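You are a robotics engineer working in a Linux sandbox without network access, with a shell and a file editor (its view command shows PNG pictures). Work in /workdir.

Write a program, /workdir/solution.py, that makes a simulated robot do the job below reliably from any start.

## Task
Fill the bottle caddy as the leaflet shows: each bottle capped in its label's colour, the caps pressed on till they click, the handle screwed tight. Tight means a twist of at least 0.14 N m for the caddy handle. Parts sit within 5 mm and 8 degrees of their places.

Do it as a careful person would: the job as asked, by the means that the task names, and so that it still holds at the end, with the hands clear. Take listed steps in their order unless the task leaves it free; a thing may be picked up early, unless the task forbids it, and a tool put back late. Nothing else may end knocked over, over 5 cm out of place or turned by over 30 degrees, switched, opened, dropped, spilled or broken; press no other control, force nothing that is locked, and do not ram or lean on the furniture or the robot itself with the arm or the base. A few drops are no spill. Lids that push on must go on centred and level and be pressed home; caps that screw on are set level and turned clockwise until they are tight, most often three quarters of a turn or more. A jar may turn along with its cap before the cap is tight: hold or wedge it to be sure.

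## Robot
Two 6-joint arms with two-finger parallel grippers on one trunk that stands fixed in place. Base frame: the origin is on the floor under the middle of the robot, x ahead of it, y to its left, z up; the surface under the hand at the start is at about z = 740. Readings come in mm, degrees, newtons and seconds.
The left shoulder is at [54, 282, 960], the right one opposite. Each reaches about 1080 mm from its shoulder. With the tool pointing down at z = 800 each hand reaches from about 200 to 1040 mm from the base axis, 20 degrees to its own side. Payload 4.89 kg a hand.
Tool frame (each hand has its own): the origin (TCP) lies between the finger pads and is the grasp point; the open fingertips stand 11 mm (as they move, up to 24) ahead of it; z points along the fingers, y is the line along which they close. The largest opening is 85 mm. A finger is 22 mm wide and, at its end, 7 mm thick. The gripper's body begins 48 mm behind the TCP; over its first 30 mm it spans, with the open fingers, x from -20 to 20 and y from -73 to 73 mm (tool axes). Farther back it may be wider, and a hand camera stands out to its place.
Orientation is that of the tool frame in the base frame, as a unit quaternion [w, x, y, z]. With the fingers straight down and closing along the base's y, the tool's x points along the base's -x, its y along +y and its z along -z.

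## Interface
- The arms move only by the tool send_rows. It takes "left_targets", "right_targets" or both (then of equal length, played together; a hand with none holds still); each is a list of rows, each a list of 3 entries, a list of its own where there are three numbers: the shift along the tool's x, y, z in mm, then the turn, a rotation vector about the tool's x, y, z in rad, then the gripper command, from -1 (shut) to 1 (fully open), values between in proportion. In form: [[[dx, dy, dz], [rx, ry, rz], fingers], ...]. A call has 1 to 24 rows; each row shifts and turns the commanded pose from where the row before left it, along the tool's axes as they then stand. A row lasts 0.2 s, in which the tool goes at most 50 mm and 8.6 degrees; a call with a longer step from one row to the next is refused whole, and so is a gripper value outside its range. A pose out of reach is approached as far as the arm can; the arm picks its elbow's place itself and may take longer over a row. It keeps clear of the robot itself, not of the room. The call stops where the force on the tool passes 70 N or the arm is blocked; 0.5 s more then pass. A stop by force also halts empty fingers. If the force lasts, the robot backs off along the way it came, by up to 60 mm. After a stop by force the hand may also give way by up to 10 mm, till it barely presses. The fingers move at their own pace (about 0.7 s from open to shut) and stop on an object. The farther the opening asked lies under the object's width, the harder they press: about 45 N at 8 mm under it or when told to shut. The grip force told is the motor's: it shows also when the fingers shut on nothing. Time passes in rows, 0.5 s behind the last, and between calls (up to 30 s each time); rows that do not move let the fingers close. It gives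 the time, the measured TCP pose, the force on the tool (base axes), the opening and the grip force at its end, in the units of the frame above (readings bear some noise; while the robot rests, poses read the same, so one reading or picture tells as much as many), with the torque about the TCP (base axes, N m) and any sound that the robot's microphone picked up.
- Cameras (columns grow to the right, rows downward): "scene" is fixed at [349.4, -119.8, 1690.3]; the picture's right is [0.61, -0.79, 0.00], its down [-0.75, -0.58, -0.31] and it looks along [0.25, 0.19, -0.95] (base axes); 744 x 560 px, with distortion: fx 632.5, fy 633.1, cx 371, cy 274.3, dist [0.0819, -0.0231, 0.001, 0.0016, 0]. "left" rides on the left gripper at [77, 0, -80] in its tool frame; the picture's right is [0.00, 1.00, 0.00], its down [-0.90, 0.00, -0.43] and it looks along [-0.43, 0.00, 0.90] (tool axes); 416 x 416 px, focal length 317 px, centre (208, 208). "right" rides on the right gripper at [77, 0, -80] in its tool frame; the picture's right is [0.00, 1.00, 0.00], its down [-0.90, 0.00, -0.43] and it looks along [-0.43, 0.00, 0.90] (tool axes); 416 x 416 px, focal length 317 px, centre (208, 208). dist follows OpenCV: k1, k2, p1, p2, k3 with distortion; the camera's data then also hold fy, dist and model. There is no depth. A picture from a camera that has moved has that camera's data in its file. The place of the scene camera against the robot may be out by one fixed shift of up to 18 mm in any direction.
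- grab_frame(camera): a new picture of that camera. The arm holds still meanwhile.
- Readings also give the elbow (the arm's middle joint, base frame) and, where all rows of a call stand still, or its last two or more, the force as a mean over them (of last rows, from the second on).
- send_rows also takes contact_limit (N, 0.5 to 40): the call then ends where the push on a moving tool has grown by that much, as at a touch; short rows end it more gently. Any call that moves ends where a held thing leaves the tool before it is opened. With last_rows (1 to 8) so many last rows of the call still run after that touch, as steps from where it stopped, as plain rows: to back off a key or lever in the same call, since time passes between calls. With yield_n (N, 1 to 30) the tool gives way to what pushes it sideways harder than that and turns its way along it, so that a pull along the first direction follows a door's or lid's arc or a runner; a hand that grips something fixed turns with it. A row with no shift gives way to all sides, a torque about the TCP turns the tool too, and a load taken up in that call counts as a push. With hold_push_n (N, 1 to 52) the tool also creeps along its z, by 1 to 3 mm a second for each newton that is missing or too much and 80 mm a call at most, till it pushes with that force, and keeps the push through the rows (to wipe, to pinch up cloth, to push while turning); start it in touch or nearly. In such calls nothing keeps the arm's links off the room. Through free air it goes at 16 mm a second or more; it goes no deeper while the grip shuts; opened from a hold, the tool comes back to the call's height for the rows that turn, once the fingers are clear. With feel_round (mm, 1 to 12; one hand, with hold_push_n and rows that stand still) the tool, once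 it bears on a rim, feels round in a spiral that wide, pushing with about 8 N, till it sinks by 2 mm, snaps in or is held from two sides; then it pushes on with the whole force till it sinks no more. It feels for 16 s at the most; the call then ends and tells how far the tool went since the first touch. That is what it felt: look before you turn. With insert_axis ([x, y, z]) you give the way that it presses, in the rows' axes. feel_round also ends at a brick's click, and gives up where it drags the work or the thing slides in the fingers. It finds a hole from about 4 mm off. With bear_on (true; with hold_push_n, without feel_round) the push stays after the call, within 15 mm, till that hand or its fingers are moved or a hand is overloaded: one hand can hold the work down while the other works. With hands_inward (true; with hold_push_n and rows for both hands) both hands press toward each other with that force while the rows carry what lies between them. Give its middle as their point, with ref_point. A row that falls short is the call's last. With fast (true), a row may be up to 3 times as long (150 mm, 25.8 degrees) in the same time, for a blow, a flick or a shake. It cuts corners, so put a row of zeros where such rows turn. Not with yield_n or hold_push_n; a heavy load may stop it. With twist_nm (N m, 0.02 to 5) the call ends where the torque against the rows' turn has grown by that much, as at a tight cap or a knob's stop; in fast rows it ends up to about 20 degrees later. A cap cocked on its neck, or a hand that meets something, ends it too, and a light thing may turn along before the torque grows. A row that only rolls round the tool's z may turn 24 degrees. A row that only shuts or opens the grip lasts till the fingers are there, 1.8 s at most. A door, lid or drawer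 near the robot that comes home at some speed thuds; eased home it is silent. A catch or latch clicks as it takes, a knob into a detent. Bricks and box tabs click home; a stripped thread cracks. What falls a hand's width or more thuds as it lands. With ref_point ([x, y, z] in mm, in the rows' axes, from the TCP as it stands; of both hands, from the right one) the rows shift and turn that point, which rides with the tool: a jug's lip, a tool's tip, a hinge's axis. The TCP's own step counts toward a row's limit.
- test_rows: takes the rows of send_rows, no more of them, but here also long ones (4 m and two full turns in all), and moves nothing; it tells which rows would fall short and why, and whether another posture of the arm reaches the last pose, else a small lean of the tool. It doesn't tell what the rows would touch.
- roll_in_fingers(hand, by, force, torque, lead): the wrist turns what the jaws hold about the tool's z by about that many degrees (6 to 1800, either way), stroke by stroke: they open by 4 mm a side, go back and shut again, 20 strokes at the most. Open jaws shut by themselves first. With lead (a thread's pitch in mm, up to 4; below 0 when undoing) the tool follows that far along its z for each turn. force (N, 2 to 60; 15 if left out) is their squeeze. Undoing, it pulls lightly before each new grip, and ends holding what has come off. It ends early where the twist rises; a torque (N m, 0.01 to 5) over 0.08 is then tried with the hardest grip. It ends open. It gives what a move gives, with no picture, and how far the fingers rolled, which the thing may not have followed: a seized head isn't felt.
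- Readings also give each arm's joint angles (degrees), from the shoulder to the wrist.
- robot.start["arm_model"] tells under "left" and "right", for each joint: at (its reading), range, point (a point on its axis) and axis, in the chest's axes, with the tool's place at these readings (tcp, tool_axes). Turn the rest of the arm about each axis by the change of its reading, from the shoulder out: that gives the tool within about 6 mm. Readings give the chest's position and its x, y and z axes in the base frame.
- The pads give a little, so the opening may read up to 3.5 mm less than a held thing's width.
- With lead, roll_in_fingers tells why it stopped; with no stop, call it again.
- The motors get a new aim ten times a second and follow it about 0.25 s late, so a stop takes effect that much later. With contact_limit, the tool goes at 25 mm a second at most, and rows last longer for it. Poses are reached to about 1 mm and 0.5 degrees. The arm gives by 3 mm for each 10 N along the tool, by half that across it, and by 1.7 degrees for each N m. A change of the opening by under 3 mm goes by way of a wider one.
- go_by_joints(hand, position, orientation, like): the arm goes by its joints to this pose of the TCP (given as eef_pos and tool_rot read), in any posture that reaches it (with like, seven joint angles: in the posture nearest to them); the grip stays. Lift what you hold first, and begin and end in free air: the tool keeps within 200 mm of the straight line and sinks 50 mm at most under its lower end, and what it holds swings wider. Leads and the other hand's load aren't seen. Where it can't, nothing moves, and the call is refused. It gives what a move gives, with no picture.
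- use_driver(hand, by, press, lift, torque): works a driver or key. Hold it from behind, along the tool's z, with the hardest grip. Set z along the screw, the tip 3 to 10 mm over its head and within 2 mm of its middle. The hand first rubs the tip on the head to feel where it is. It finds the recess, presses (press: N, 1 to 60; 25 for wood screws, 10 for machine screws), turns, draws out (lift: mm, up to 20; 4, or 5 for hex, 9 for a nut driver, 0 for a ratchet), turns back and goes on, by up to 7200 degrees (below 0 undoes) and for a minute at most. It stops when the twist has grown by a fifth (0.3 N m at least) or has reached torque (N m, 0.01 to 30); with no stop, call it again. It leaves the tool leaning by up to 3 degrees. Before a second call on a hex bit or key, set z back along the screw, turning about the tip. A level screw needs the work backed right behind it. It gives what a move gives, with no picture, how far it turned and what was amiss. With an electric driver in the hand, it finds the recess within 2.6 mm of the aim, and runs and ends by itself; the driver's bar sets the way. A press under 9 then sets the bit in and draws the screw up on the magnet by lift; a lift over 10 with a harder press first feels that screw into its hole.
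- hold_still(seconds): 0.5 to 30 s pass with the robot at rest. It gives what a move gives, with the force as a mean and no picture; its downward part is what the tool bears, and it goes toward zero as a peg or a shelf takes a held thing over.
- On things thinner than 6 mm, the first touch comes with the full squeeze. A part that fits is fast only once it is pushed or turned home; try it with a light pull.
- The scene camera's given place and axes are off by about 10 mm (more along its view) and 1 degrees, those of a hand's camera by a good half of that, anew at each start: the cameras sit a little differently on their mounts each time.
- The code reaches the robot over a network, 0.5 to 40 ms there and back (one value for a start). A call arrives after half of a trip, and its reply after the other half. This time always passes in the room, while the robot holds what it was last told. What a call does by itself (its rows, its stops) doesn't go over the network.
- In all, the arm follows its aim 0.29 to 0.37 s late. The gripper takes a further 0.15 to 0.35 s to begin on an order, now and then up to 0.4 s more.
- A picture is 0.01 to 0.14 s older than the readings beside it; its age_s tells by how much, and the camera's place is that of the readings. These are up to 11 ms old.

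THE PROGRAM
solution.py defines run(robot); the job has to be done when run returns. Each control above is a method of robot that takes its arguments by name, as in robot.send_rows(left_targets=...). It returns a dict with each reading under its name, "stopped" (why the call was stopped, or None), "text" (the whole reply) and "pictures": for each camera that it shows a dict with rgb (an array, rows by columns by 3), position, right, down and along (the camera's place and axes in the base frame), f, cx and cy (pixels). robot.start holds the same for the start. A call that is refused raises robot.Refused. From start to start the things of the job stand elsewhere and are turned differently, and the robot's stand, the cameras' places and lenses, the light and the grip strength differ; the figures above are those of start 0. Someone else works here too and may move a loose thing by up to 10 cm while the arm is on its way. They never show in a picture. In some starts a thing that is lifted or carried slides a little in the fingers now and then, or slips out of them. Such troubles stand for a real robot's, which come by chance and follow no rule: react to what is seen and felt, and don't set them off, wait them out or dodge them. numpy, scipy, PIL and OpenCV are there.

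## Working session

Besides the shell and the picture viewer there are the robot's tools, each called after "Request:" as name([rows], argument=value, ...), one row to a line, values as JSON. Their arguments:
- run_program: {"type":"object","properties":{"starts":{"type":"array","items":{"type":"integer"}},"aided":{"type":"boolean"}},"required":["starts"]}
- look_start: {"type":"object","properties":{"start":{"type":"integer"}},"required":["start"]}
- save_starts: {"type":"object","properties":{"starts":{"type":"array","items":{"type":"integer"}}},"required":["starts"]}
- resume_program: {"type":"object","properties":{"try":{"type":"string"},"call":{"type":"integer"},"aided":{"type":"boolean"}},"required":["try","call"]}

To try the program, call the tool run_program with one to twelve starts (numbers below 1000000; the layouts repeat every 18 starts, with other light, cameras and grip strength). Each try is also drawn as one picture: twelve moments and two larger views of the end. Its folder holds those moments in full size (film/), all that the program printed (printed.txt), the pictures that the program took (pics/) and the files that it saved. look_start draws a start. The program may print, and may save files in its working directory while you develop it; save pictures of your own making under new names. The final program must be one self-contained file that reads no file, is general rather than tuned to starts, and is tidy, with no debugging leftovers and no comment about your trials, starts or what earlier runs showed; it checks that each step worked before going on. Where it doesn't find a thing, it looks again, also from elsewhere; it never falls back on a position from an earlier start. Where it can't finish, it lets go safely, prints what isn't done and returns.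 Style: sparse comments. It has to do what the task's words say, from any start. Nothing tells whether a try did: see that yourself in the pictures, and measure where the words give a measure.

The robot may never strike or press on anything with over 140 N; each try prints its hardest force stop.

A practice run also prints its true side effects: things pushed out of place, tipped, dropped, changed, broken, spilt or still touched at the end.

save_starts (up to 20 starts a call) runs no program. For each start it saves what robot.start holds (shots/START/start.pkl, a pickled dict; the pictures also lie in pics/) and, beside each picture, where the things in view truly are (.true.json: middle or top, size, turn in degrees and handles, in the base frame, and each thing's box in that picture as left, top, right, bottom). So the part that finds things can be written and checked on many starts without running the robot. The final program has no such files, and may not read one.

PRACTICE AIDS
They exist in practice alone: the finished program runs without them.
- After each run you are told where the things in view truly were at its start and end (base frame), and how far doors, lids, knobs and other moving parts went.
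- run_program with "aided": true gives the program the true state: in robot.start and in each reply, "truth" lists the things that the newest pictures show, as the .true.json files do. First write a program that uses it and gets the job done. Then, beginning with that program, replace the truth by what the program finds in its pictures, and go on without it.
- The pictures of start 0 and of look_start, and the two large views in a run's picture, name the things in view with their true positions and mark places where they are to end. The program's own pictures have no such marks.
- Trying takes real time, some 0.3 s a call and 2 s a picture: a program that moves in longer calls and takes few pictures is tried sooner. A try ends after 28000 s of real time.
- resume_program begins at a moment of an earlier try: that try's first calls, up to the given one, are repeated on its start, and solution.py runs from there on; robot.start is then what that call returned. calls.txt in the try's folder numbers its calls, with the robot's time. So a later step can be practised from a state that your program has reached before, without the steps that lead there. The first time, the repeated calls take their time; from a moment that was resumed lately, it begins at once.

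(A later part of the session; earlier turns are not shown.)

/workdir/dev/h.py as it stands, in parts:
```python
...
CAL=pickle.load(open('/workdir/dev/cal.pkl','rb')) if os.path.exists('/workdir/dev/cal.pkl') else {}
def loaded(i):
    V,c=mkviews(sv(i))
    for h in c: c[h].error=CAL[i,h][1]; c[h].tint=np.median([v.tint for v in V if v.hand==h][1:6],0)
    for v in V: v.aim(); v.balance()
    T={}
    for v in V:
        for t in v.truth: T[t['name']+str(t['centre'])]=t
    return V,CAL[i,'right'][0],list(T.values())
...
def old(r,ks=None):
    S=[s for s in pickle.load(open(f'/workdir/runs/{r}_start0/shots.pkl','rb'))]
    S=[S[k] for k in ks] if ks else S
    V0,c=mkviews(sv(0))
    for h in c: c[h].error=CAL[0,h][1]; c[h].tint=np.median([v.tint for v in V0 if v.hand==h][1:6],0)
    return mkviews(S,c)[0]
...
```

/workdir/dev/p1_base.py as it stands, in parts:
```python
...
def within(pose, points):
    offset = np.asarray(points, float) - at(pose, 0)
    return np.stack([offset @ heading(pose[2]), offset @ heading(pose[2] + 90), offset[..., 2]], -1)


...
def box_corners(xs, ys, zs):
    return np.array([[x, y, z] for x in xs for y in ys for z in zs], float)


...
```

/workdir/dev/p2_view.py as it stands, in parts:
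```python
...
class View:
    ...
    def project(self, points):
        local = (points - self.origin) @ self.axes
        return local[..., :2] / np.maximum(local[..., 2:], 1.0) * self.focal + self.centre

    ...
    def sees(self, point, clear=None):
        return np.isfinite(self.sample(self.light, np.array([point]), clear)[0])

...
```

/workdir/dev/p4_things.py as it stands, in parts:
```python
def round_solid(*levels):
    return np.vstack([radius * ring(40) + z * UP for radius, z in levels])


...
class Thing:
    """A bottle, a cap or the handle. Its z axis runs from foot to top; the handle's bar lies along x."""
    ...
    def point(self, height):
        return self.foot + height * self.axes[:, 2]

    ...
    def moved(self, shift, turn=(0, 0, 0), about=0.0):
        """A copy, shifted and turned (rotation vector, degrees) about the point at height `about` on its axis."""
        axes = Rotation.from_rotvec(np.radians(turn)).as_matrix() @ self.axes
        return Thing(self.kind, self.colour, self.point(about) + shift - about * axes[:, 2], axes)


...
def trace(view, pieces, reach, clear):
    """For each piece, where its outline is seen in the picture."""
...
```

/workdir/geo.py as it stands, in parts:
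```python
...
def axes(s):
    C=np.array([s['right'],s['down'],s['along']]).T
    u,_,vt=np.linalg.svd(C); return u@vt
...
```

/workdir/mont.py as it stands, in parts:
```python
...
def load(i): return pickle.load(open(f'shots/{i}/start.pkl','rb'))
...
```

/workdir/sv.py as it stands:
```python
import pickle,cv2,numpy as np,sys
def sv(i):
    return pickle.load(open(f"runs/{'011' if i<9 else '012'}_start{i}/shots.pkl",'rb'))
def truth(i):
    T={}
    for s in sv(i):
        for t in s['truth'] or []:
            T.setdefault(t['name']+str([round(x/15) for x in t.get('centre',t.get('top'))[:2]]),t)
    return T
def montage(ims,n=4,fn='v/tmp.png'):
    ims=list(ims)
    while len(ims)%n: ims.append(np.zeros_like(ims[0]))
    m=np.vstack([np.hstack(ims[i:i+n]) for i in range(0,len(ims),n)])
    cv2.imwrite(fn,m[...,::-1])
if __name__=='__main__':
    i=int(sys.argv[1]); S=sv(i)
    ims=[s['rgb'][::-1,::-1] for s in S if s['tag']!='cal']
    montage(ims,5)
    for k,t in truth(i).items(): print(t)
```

View /workdir/v/a.png

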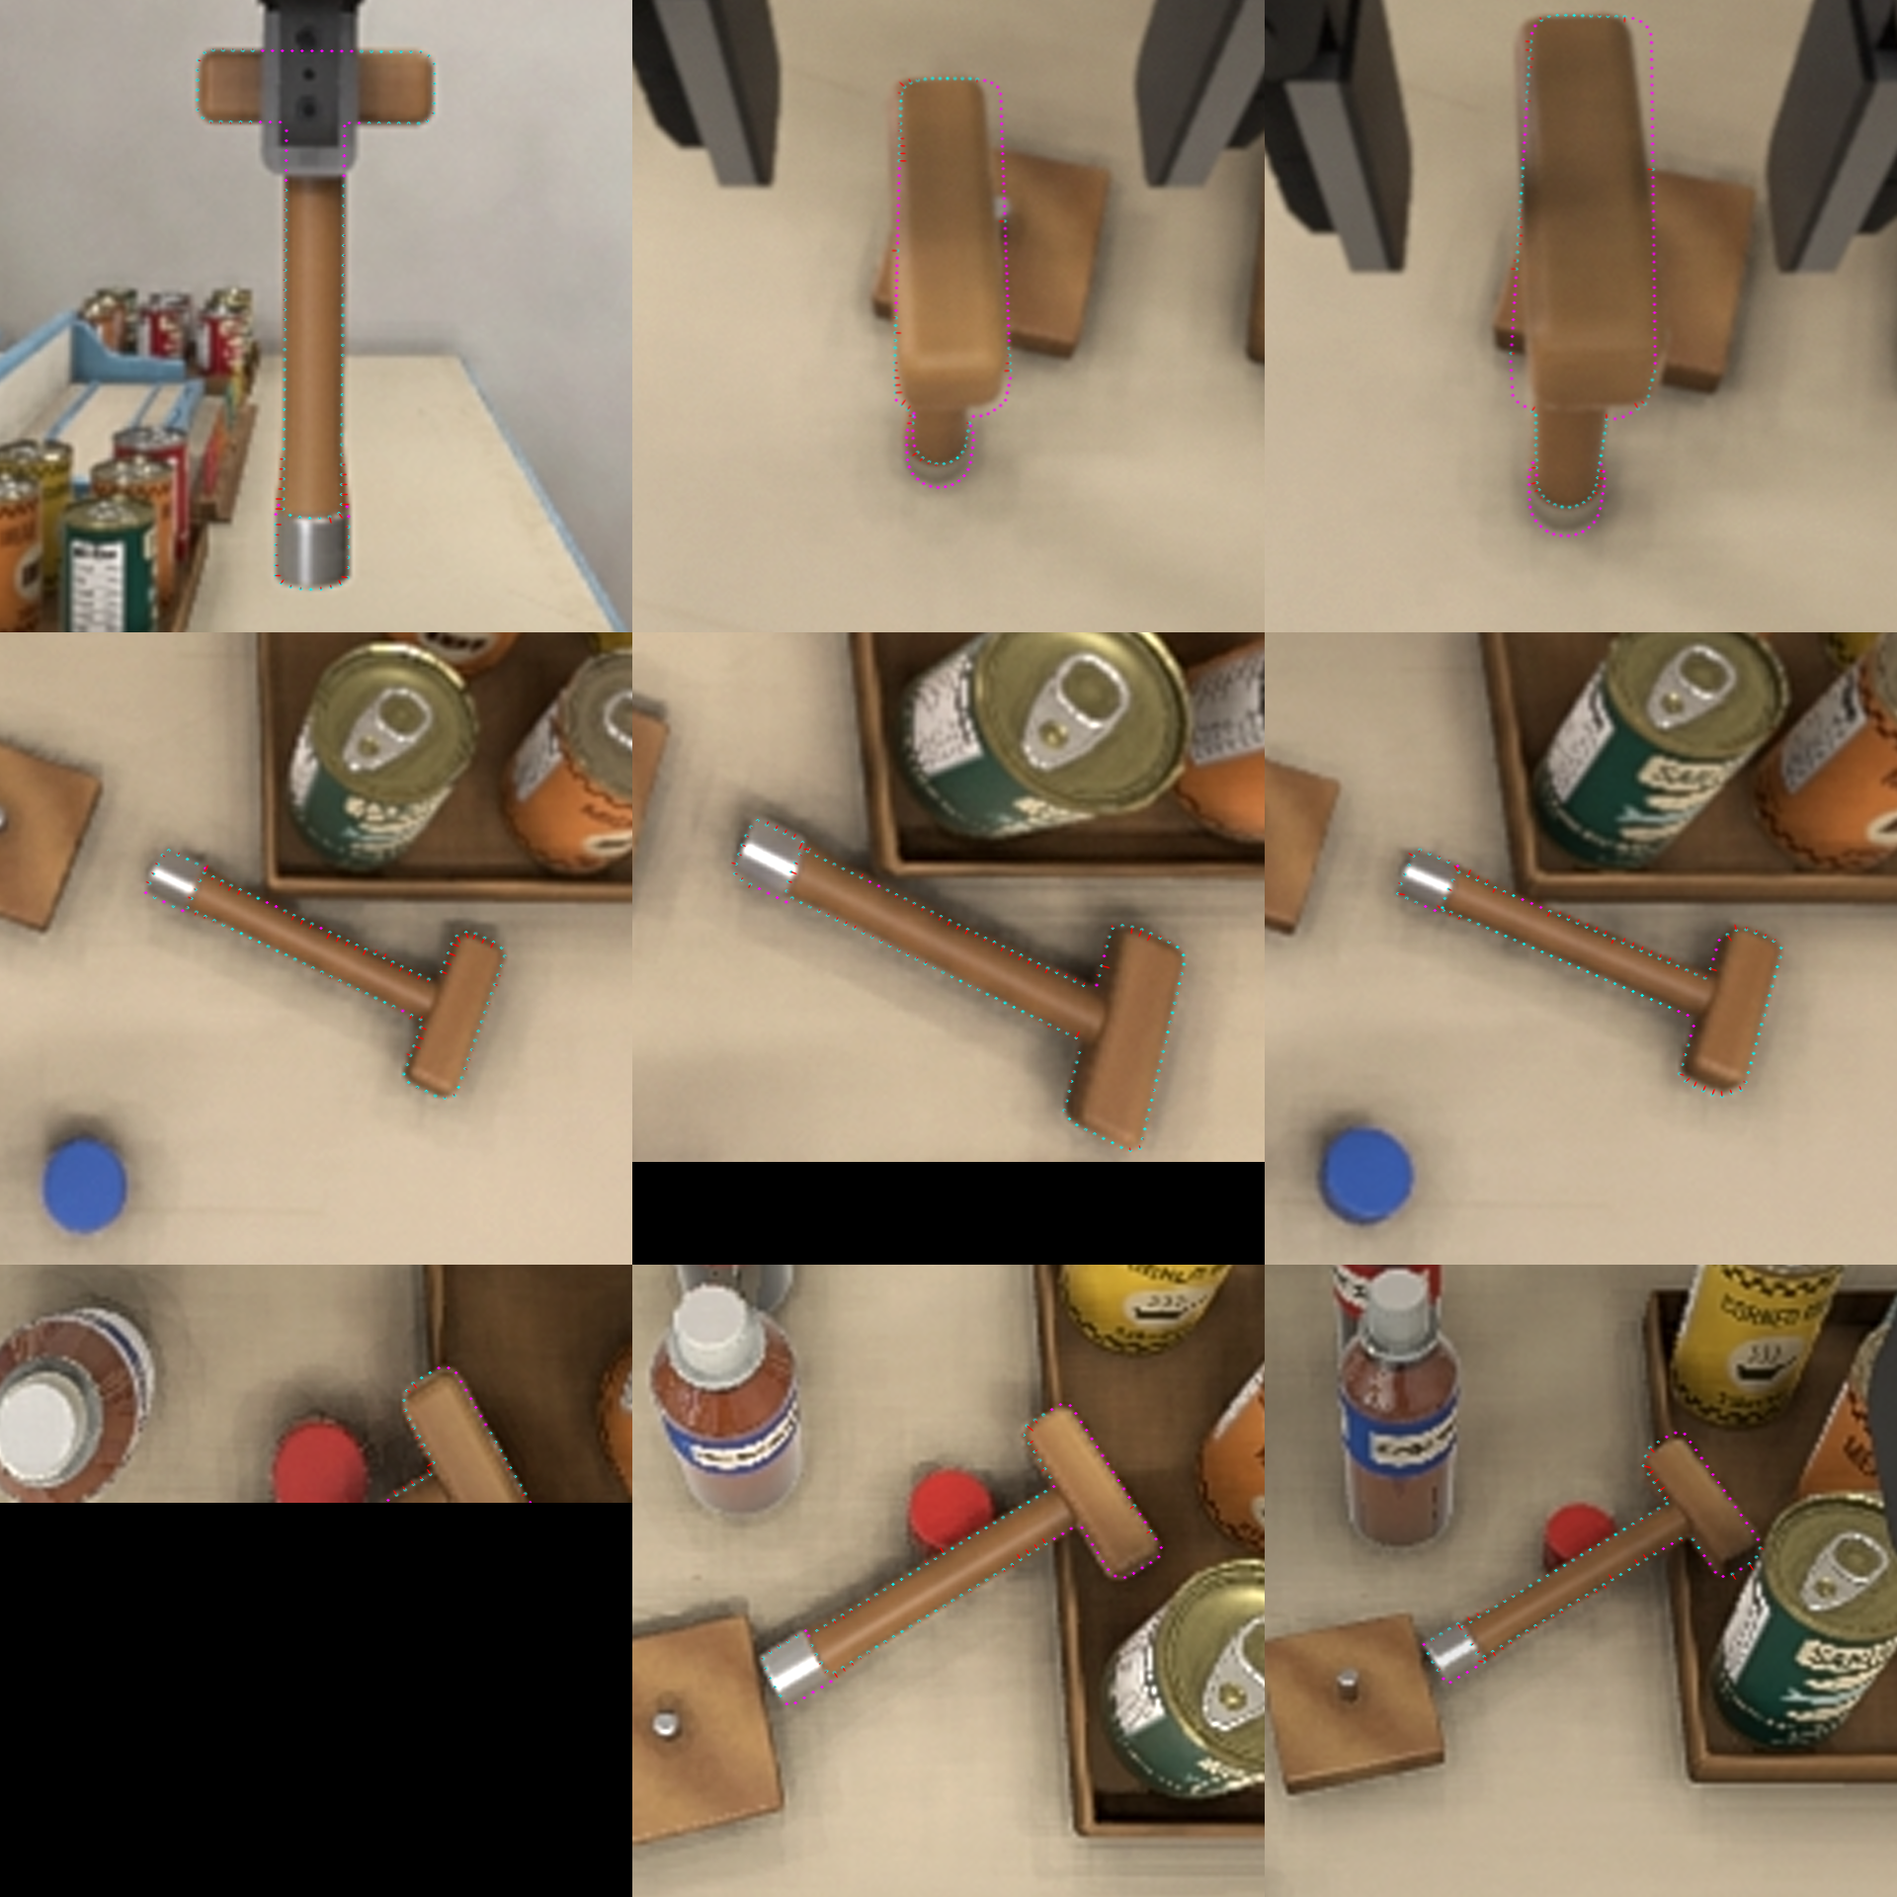

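```bash
cd /workdir; cat > dev/t9.py <<'E'
from h import *
jobs=[]
for i in(2,3,5,7,11,13,17):
    V,cad,T=loaded(i); D=pickle.load(open(f'/workdir/dev/det{i}.pkl','rb'))[1]
    d=max((d for d in D if d[0]=='handle'),key=lambda d:d[4]); t=Thing(*d[:4]); t.foot[2]=740
    jobs.append((t,[v for v in V if v.sees(t.point(120))]))
V=old('008'); V5=old('005'); V0=loaded(0)[0]
t=Thing('handle','',np.array([480.3,-284,740]),Rotation.from_euler('z',13.5,degrees=True).as_matrix())
jobs.append((t,[V[0],V[1],V5[19],V5[20],V5[21]]+[v for v in V0 if v.sees(t.point(120))]))
def pcs(t,d,s):
    L,W,H,top,r,r1,z1,rr=d
    t=t.moved(at(s,0),s[2]*UP)
    u=np.array([[np.cos(a)*np.cos(b),np.sin(a)*np.cos(b),np.sin(b)] for a in np.arange(0,6.28,np.pi/6) for b in np.arange(-2,3)*np.pi/6]+[[0,0,1],[0,0,-1]])
    bar=np.vstack([c+rr*u[(u*c>=-1e-9).all(1)] for c in box_corners((rr-L,L-rr),(rr-W,W-rr),(rr-H,H-rr))])+(top-H)*UP
    return [(t.foot+c@t.axes.T,'wood') for c in(round_solid((r1,z1),(r,35)),round_solid((r,35),(r,top-2*H)),bar)]
d0=np.array([28,7.3,8.5,126,7,8.2,16,2.5]); n=len(d0); x=np.r_[d0,np.zeros(3*len(jobs))]
for reach in(5,3,2,2):
    tr=[[trace(v,pcs(b,x[:n],x[n+3*j:n+3+3*j]),reach,v.clear) for v in vs] for j,(b,vs) in enumerate(jobs)]
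    def res(x):
        o=[]
        for j,(b,vs) in enumerate(jobs):
            P=pcs(b,x[:n],x[n+3*j:n+3+3*j])
            for v,f in zip(vs,tr[j]): o+=[((w@v.project(P[i][0])-e)*nn).sum(1)[s] for i,w,nn,e,s in f]
        return np.concatenate(o+[(x[:n]-d0)/2])
    o=least_squares(res,x,loss='cauchy',f_scale=.5,max_nfev=8); x=o.x; print(x[:n],np.median(abs(o.fun)),x[-3:])
E
python dev/t9.py; python - <<'E'
import sys; sys.path.insert(0,'/workdir/dev')
from h import *
for i in range(18):
    st,D=pickle.load(open(f'/workdir/dev/det{i}.pkl','rb')); cad=CAL[i,'right'][0]
    o=[]
    for d in D:
        if (d[0]=='cap' and d[4]>.6 or d[0]=='bottle' and d[4]>.29):
            p=within(st,d[2]); q=within(cad,d[2])
            if -420<p[1]<365 and (p[0]>-70 or (d[0]=='cap' and (np.maximum(abs(q[:2])-CADDY_HALF,0)**2).sum()**.5<60) or (p[1]<-270 and p[0]>-320)): o.append(f"{d[0][0]}{d[1][0]}({p[0]:.0f},{p[1]:.0f}|{q[0]:.0f},{q[1]:.0f})")
    print(i,' '.join(o))
E
```

```text
[ 27.77   8.34   8.93 125.73   7.07   8.49  15.64   4.11] 0.2725892634067717 [-0.3   1.43  2.84]
[ 27.81   8.4    8.87 125.66   7.02   8.5   15.58   4.14] 0.24664791846529716 [-0.3   1.45  2.99]
[ 27.79   8.4    8.86 125.63   7.02   8.5   15.6    4.11] 0.24258109840343112 [-0.29  1.45  3.02]
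[ 27.79   8.4    8.86 125.64   7.02   8.5   15.59   4.12] 0.24048040904174203 [-0.29  1.45  3.02]
0 
1 br(-42,-202|110,-202) cr(-267,-3|-114,-3) cr(-24,69|130,69) cb(-86,188|68,188) cb(-150,-278|2,-279) cy(-17,156|137,155)
2 by(-54,250|84,234) bg(59,-249|192,-267) cg(-266,94|-129,80) cg(-148,201|-10,185) cr(-22,-21|114,-38) cb(17,307|156,289)
3 bg(32,-308|164,-313) br(-51,-176|79,-183) cb(-253,74|-128,64) cb(-63,-263|68,-270)
4 by(8,-304|106,-303) br(-65,239|57,243) cr(5,322|132,322)
5 by(-70,-269|20,-289) bg(-49,313|148,278) cg(-48,226|133,193) cb(33,-272|121,-312)
6 bg(31,319|95,315) by(9,-265|157,-266) br(-43,-167|92,-177)
7 br(67,-287|206,-279) bg(-57,-224|83,-216) cg(-45,282|97,291) cb(-241,161|-100,170) cb(-116,-193|24,-184) cy(-25,-4|115,4)
8 bg(-157,-279|8,-271) cg(-95,165|83,171) cb(36,-314|200,-312)
9 by(43,303|168,262) br(-63,-224|72,-267) cg(-78,230|48,187) cr(107,-265|243,-304) cy(-214,219|-88,172)
10 by(5,-295|145,-292) by(-42,226|71,226) br(-69,-195|66,-196) cg(-51,307|58,306) cr(-220,-175|-86,-184)
11 by(-11,-289|131,-279) cg(-13,191|75,197) cr(-110,195|-22,191) cb(-69,281|9,280)
12 by(-17,-272|123,-277) br(-46,217|93,212) bb(29,293|168,288) cg(-16,-13|123,-18)
13 by(-31,-255|93,-273) by(-8,279|139,259) bg(-44,190|99,172) cr(-267,-84|-136,-93) cb(-10,-117|120,-136)
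14 by(-61,322|80,321) by(-47,-234|57,-236) br(56,-315|154,-323) cr(-243,-152|-133,-140) cb(-72,181|59,180)
15 bg(-10,-263|92,-259) bg(-19,270|85,274) cg(-184,175|-80,179) cr(-100,-293|2,-290) cy(-67,207|37,211)
16 by(24,-282|164,-275) cr(-175,-303|-35,-296) cb(-18,69|121,76) cy(-254,-102|-115,-96)
17 br(-63,-246|79,-255) bb(-38,219|120,208) cr(-272,-64|-124,-66) cr(-273,158|-117,155) cb(-12,-143|133,-154)
```

```bash
cd /workdir; ls runs; sed -n '/^def run/,$p' runs/008_start0/solution.py; cut -c1-170 runs/008_start0/printed.txt | tail -62
```

```text
002_start1
003_start0
004_start0
005_start0
006_start0
007_start0
008_start0
009_start0
010_start0
011_start0
011_start1
011_start2
011_start3
011_start4
011_start5
011_start6
011_start7
011_start8
012_start10
012_start11
012_start12
012_start13
012_start14
012_start15
012_start16
012_start17
012_start9
def run(robot):
    p=P(robot); h='right'
    c=np.array([680.1,-5.5]); xy=(480.3,-284)
    p.by(h,[0,0,60])
    p.move(h,[*xy,1020],yawed(13.5),g=G(50)); p.move(h,[*xy,905]); p.grab(h,'pre'); p.fine(h,[*xy,874],yawed(13.5)); p.grab(h,'pre'); p.grip(h,-1); p.grab(h,'held')
    p.move(h,[*xy,1040]); p.grab(h,'held'); p.move(h,[*c,1040],yawed(90)); p.grab(h,'carry')
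    p.move(h,[*c,970]); p.grab(h,'carry')
    p.fine(h,[*c,949],yawed(90)); p.grab(h,'hover')
    p.by(h,[0,0,-20],step=2,contact_limit=4,tag='TOUCH'); p.grab(h,'touch')
    print(p.r['text'])
    for s in range(6):
        for k in range(6):
            r=robot.send_rows(right_targets=[[[0,0,0],[0,0,np.radians(7.5)],-1]]*4,hold_push_n=5,twist_nm=.25); p.show(h,r,'turn')
            if r['stopped']: break
        print(r['text']); p.grab(h,'turned')
        if r['stopped']: break
        p.grip(h,1)
        r=robot.send_rows(right_targets=[[[0,0,0],[0,0,np.radians(-22.5)],1]]*8); p.show(h,r,'back')
        p.grip(h,-1)
    p.show(h,robot.hold_still(seconds=1),'still')
    p.grip(h,G(50)); p.by(h,[0,0,80]); p.grab(h,'after')
    p.save()
grip right 365.0 [679.9, -6.3, 922.7] [90.   0.2  0.3] F [-1.2, 0.2, -0.4] [0.08, 0.16, 0.07] T [0.0, -0.03, 0.03] w 16.8 44.9  
turn right 366.4 [679.7, -6.3, 922.6] [59.9  0.1  0.4] F [-0.4, -0.7, 4.4]  T [-0.02, 0.01, 0.0] w 16.8 45.0  
turn right 367.8 [679.4, -6.1, 922.3] [30.3 -0.2  0.3] F [0.2, -0.4, 6.5]  T [-0.02, 0.06, 0.02] w 16.8 44.7  
turn right 369.2 [679.3, -5.9, 922.2] [ 0.5 -0.2  0.2] F [-0.7, 0.0, 6.9]  T [-0.03, 0.09, 0.04] w 16.8 45.1  
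turn right 370.6 [679.4, -5.8, 922.1] [-29.7  -0.3   0.1] F [-0.2, 0.4, 5.9]  T [-0.24, -0.1, 0.05] w 16.8 45.0  
turn right 372.0 [679.6, -5.6, 922.0] [-59.6  -0.3  -0. ] F [-0.1, 0.4, 4.4]  T [-0.23, -0.08, 0.0] w 16.8 44.6  
turn right 373.4 [679.8, -5.6, 921.9] [-89.8  -0.2  -0.2] F [-0.5, -0.8, 3.6]  T [-0.26, -0.11, 0.02] w 16.8 44.8  
clock: 373.4
left_eef_pos: [450.4, 347.6, 1080.5]
left_tool_rot: [-0.001, 0.001, 1.0, 0.001]
left_force: [0.2, -0.1, 0.2]
left_wrist_torque: [0.04, 0.0, 0.0]
left_width: 45.3
left_gripper_force: 0.0
left_joint angles: [-9.1, -15.7, 0.0, 112.5, 96.7, 90.1, -9.2]
left_elbow: [-51.7, 397.2, 1369.0]
right_eef_pos: [679.8, -5.6, 921.9]
right_tool_rot: [0.002, 0.706, 0.708, 0.0]
right_force: [-0.5, -0.8, 3.6]
right_wrist_torque: [-0.26, -0.11, 0.02]
right_width: 16.8
right_gripper_force: 44.8
right_joint angles: [23.5, 38.3, 0.0, 71.0, 109.4, 90.2, 113.3]
right_elbow: [297.4, -308.3, 1291.0]
right joints allow a turn about the tool's z of: [60.0, -280.0]
chest position: [-0.2, -0.2, 959.7]
chest axes: [[1.0, 0.0, 0.0001], [0.0, 1.0, 0.0], [-0.0001, 0.0, 1.0]]
grip right 375.2 [679.8, -5.7, 919.9] [-89.8   0.2   0.2] F [-0.3, 0.6, 1.1] [-0.19, 0.15, 0.86] T [-0.02, 0.01, -0.01] w 85.3 0.2  
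back right 377.4 [680.0, -6.6, 919.6] [90.3  0.2  0.2] F [-0.1, 0.9, -0.4]  T [0.01, -0.01, 0.02] w 85.3 0.0  
grip right 379.6 [679.9, -6.9, 919.8] [90.1  0.1  0.2] F [-0.5, 0.0, 0.2] [-0.16, -0.17, 0.27] T [0.05, 0.03, 0.01] w 16.9 44.8  
turn right 381.0 [679.5, -6.8, 919.7] [60.1  0.1  0.1] F [-1.2, 0.5, 4.3]  T [-0.01, 0.03, 0.04] w 16.9 45.2  
turn right 382.4 [679.0, -6.4, 919.4] [30.3 -0.1  0.1] F [-2.9, 1.8, 4.2]  T [-0.04, -0.01, 0.04] w 16.9 44.8  
turn right 383.9 [678.9, -6.0, 919.3] [ 0.2 -0.1  0.1] F [-2.2, 1.6, 6.2]  T [-0.03, 0.06, 0.03] w 16.9 45.0  
turn right 385.3 [679.1, -5.6, 919.2] [-29.7  -0.1   0.1] F [-2.1, 1.5, 3.9]  T [0.01, 0.02, 0.01] w 16.9 44.6  
turn right 386.7 [679.4, -5.4, 919.1] [-59.8  -0.1   0.1] F [-1.2, 7.3, 5.9]  T [-0.31, -0.11, 0.03] w 16.9 44.3  
turn right 388.2 [679.7, -5.2, 919.3] [-89.7  -0.2   0. ] F [0.0, 3.8, 6.3]  T [-0.1, 0.03, 0.0] w 16.9 44.7  
clock: 388.2
left_eef_pos: [450.4, 347.7, 1080.5]
left_tool_rot: [-0.001, 0.001, 1.0, 0.001]
left_force: [-0.4, 0.0, -0.2]
left_wrist_torque: [0.01, 0.02, 0.01]
left_width: 45.3
left_gripper_force: 0.0
left_joint angles: [-9.1, -15.7, 0.0, 112.5, 96.7, 90.1, -9.2]
left_elbow: [-51.7, 397.2, 1369.0]
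right_eef_pos: [679.7, -5.2, 919.3]
right_tool_rot: [0.001, 0.705, 0.709, 0.001]
right_force: [0.0, 3.8, 6.3]
right_wrist_torque: [-0.1, 0.03, 0.0]
right_width: 16.9
right_gripper_force: 44.7
right_joint angles: [23.4, 38.4, 0.0, 71.3, 109.9, 90.0, 113.1]
right_elbow: [298.7, -309.1, 1293.0]
right joints allow a turn about the tool's z of: [60.0, -280.0]
chest position: [-0.2, -0.1, 959.7]
chest axes: [[1.0, 0.0, 0.0001], [0.0, 1.0, -0.0001], [-0.0001, 0.0001, 1.0]]
grip right 390.4 [679.7, -5.2, 919.3] [-89.8  -0.2   0. ] F [0.1, 0.8, -0.2] [0.13, 0.16, 0.15] T [0.0, -0.02, 0.01] w 84.8 0.2  
back right 392.6 [679.7, -6.6, 916.5] [90.3  0.3  0.2] F [0.6, -0.7, -0.6]  T [-0.02, 0.0, 0.0] w 84.8 0.1  
grip right 394.6 [679.9, -6.8, 916.8] [90.2  0.2  0.3] F [-0.2, 0.7, 0.9] [0.13, 0.16, 0.04] T [0.05, 0.0, -0.03] w 16.8 44.6  
still right 396.1 [679.9, -6.8, 916.8] [90.2  0.2  0.3] F [-0.7, 0.4, 0.4] [-0.03, 0.1, 0.28] T [0.02, -0.02, 0.0] w 16.8 44.5  
grip right 397.5 [679.9, -6.8, 916.8] [90.2  0.2  0.3] F [-0.2, -0.2, -0.6] [0.01, -0.13, -0.03] T [0.0, 0.0, -0.01] w 50.3 0.1  
 right 398.5 [678.8, -6.0, 997.4] [90.2  0.2  0.3] F [-0.1, 0.5, -0.4]  T [-0.03, 0.0, 0.02] w 50.3 0.0  
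```

```bash
cd /workdir; ls; ls dev; wc -l dev/p*.py; cat dev/p1_base.py dev/p2_view.py
```

```text
cal.py
dev
geo.py
mont.py
pics
probe_lib.py
runs
shots
solution.py
start0
sv.py
t.py
v
cal.pkl
det0.pkl
det1.pkl
det10.pkl
det11.pkl
det12.pkl
det13.pkl
det14.pkl
det15.pkl
det16.pkl
det17.pkl
det2.pkl
det3.pkl
det4.pkl
det5.pkl
det6.pkl
det7.pkl
det8.pkl
det9.pkl
h.py
p1_base.py
p2_view.py
p3_caddy.py
p4_things.py
p5_room.py
t1.py
t2.py
t3.py
t4.py
t5.py
t6.py
t7.py
t8.py
t9.py
   73 dev/p1_base.py
  120 dev/p2_view.py
   74 dev/p3_caddy.py
  224 dev/p4_things.py
   42 dev/p5_room.py
  533 total
"""Fills the bottle caddy as its leaflet shows: bottles, then caps, then the handle."""
from dataclasses import dataclass, field

import cv2
import numpy as np
from scipy.ndimage import map_coordinates
from scipy.optimize import least_squares
from scipy.spatial.transform import Rotation

# Heights in the base frame and sizes of the parts, in mm.
TABLE, FLOOR, PLATE, STUD = 740.0, 748.0, 795.0, 811.0
CADDY_HALF = np.array([76.0, 134.0])
HOLE_RADIUS = 22.3
HOLES = np.array([[x, y] for y in (96.0, 32.0, -32.0, -96.0) for x in (38.0, -38.0)])
BOTTLE_RADIUS, BOTTLE_HEIGHT, NECK_RADIUS = 21.0, 122.0, 10.0
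CAP_RADIUS, CAP_HEIGHT = 14.0, 18.0
HANDLE_HEIGHT, BAR_HALF, BAR_RADIUS, SHAFT_RADIUS = 126.0, 28.0, 8.5, 7.0
COLOURS = ("green", "red", "blue", "yellow")
UP = np.array([0.0, 0.0, 1.0])


def unit(v):
    return v / np.maximum(np.linalg.norm(v, axis=-1, keepdims=True), 1e-9)


def at(xy, z):
    xy = np.asarray(xy, float)[..., :2]
    return np.concatenate([xy, np.broadcast_to(np.asarray(z, float)[..., None], xy.shape[:-1] + (1,))], -1)


def heading(degrees):
    angle = np.radians(degrees)
    return np.stack([np.cos(angle), np.sin(angle), 0 * angle], -1)


def ring(count):
    return heading(np.arange(count) * 360.0 / count)


def placed(pose, points):
    """Points given in a frame (x, y, degrees) that stands on the floor, in the base frame."""
    points = np.asarray(points, float)
    turned = points[..., :1] * heading(pose[2]) + points[..., 1:2] * heading(pose[2] + 90)
    return turned + at(pose, 0) + (points[..., 2:] * UP if points.shape[-1] > 2 else 0)


def within(pose, points):
    offset = np.asarray(points, float) - at(pose, 0)
    return np.stack([offset @ heading(pose[2]), offset @ heading(pose[2] + 90), offset[..., 2]], -1)


def ramp(value, zero, one):
    return np.clip((value - zero) / (one - zero), 0, 1)


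def box_corners(xs, ys, zs):
    return np.array([[x, y, z] for x in xs for y in ys for z in zs], float)


def tip_reach(width):
    return 24.0 - 13.0 * (width / 85.0) ** 2.5


def finger_boxes(width):
    """Pad, knuckle and root of both fingers, as x, y and z spans in the tool frame."""
    half, tip = width / 2, tip_reach(width)
    boxes = [((-11, 11), (half, half + 9), (tip - 20, tip)),
             ((-11, 11), (half, half + 14), (tip - 40, tip - 20)),
             ((-19, 19), (half, half + 20), (tip - 52, tip - 40)),
             ((-14, 14), (half + 20, half + 33), (tip - 62, tip - 42)),
             ((-20, 20), (half / 2, half + 30), (-50, tip - 52)),
             ((-20, 20), (0, 73), (-78, -50))]
    return boxes + [(xs, (-ys[1], -ys[0]), zs) for xs, ys, zs in boxes]


class Camera:
    """Where a hand camera sits; `error` is its fitted shift (mm) and turn (rad) in its own axes."""

    def __init__(self, picture, tcp, tool):
        axes = picture_axes(picture)
        self.offset = axes.T @ (np.array(picture["position"]) - tcp)
        self.to_tool = axes.T @ tool
        self.error = np.zeros(6)
        self.tint = None


def picture_axes(picture):
    u, _, vt = np.linalg.svd(np.array([picture["right"], picture["down"], picture["along"]]).T)
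    return u @ vt


class View:
    """One picture with its geometry and its colours relative to the table's."""

    def __init__(self, picture, camera, tcp, width):
        self.camera, self.tcp, self.width = camera, np.array(tcp, float), width
        self.given = picture_axes(picture)
        self.tool = self.given @ camera.to_tool
        self.focal, self.centre = picture["f"], np.array([picture["cx"], picture["cy"]])
        self.rgb = picture["rgb"]
        self.size = self.rgb.shape[1::-1]
        self.aim()
        self.balance()

    def aim(self, error=None):
        error = self.camera.error if error is None else error
        self.origin = self.tcp + self.given @ (self.camera.offset + error[:3])
        self.axes = self.given @ Rotation.from_rotvec(error[3:]).as_matrix()

    def project(self, points):
        local = (points - self.origin) @ self.axes
        return local[..., :2] / np.maximum(local[..., 2:], 1.0) * self.focal + self.centre

    def on_level(self, pixels, z):
        flat = (np.asarray(pixels, float) - self.centre) / self.focal
        rays = at(flat, 1.0) @ self.axes.T
        return self.origin + rays * ((z - self.origin[2]) / np.minimum(rays[..., 2:], -1e-3))

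    def cover(self, solids, margin=0):
        """Mask of the pixels that show any of the convex solids, each given by its corners."""
        mask = np.zeros(self.size[::-1], np.uint8)
        for corners in solids:
            hull = cv2.convexHull(np.clip(self.project(corners), -4000, 4000).round().astype(np.int32))
            cv2.fillConvexPoly(mask, hull, 1)
            if margin:
                cv2.polylines(mask, [hull], True, 1, 2 * margin)
        return mask > 0

    def balance(self):
        camera = self.camera
        fingers = [self.tcp + box_corners(*box) @ self.tool.T for box in finger_boxes(self.width)]
        self.clear = ~self.cover(fingers, 22 if camera.tint is None else 3)
        self.smooth = cv2.GaussianBlur(self.rgb.astype(np.float32), (0, 0), 0.7) + 6
        chroma = np.log(self.smooth[..., [0, 2]] / self.smooth[..., 1:2])
        light = np.log(self.smooth.mean(2))
        beige = (abs(chroma - (0.1, -0.18)) < 0.17).all(2) & (light > np.percentile(light, 35))
        beige &= self.clear & (self.rgb[..., 0] < 250)
        beige = beige if beige.sum() > 500 else self.clear
        self.tint = np.median(chroma[beige], 0)
        self.light = light - np.median(light[beige])
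        self.shades = shades(chroma - (self.tint if camera.tint is None else camera.tint), self.light, self.rgb)

    def sees(self, point, clear=None):
        return np.isfinite(self.sample(self.light, np.array([point]), clear)[0])

    def sample(self, image, points, clear=None):
        """Values of the image at the points, NaN where they are out of sight."""
        return read_pixels(image, self.project(points), self.clear if clear is None else clear)


def shades(chroma, light, rgb):
    """How well each pixel matches each kind of surface, from 0 to 1."""
    hue = np.degrees(np.arctan2(chroma[..., 1], chroma[..., 0]))
    strength = np.linalg.norm(chroma, axis=-1)

    def like(centre, spread, weakest, strongest=9.0):
        off = abs((hue - centre + 180) % 360 - 180)
        return (ramp(off, spread + 10, spread) * ramp(strength, 0.6 * weakest, weakest)
                * ramp(strength, 1.3 * strongest, strongest))

    glare = 0.08 * ramp(rgb[..., 0].astype(float), 240, 253)
    return {"green": like(-153, 18, 0.35), "red": like(3, 8, 0.45), "blue": like(112, 16, 0.42),
            "yellow": like(-86, 10, 0.42), "wood": like(-52, 12, 0.22, 0.55), "sky": like(138, 12, 0.28),
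            "grey": like(118, 28, 0.085, 0.24) * ramp(light, -0.85, -0.6),
            "table": ramp(strength - glare, 0.11, 0.07) * ramp(light, -1.2, -0.9)}


def read_pixels(image, pixels, clear):
    where = pixels.reshape(-1, 2).T[::-1]
    seen = map_coordinates(clear.view(np.uint8), where, order=0) > 0
    values = np.full(len(seen), np.nan, np.float32)
    values[seen] = map_coordinates(image, where[:, seen], order=1, mode="nearest")
    return values.reshape(pixels.shape[:-1])


def grid(centre, half, step):
    xs, ys = (np.arange(-h, h + step / 2, step) + c for c, h in zip(centre[:2], np.broadcast_to(half, 2)))
    return np.stack(np.meshgrid(xs, ys, indexing="ij"), -1)


def mean_seen(values, axis=-1, least=0.5):
    """Mean over the values in sight; NaN where fewer than the share `least` are."""
    seen = np.isfinite(values)
    mean = np.where(seen, values, 0).sum(axis) / np.maximum(seen.sum(axis), 1)
    return np.where(seen.mean(axis) >= least, mean, np.nan)


def summit(profiles, steps):
    """Place and height of each profile's maximum; the height is 0 where that lies at an end."""
    best = np.clip(profiles.argmax(1), 1, len(steps) - 2)
    before, peak, after = (profiles[np.arange(len(best)), best + k] for k in (-1, 0, 1))
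    place = steps[best] + 0.25 * np.clip((before - after) / np.minimum(before - 2 * peak + after, -1e-9), -2, 2)
    return place, np.where((peak >= before) & (peak >= after), peak, 0)
```

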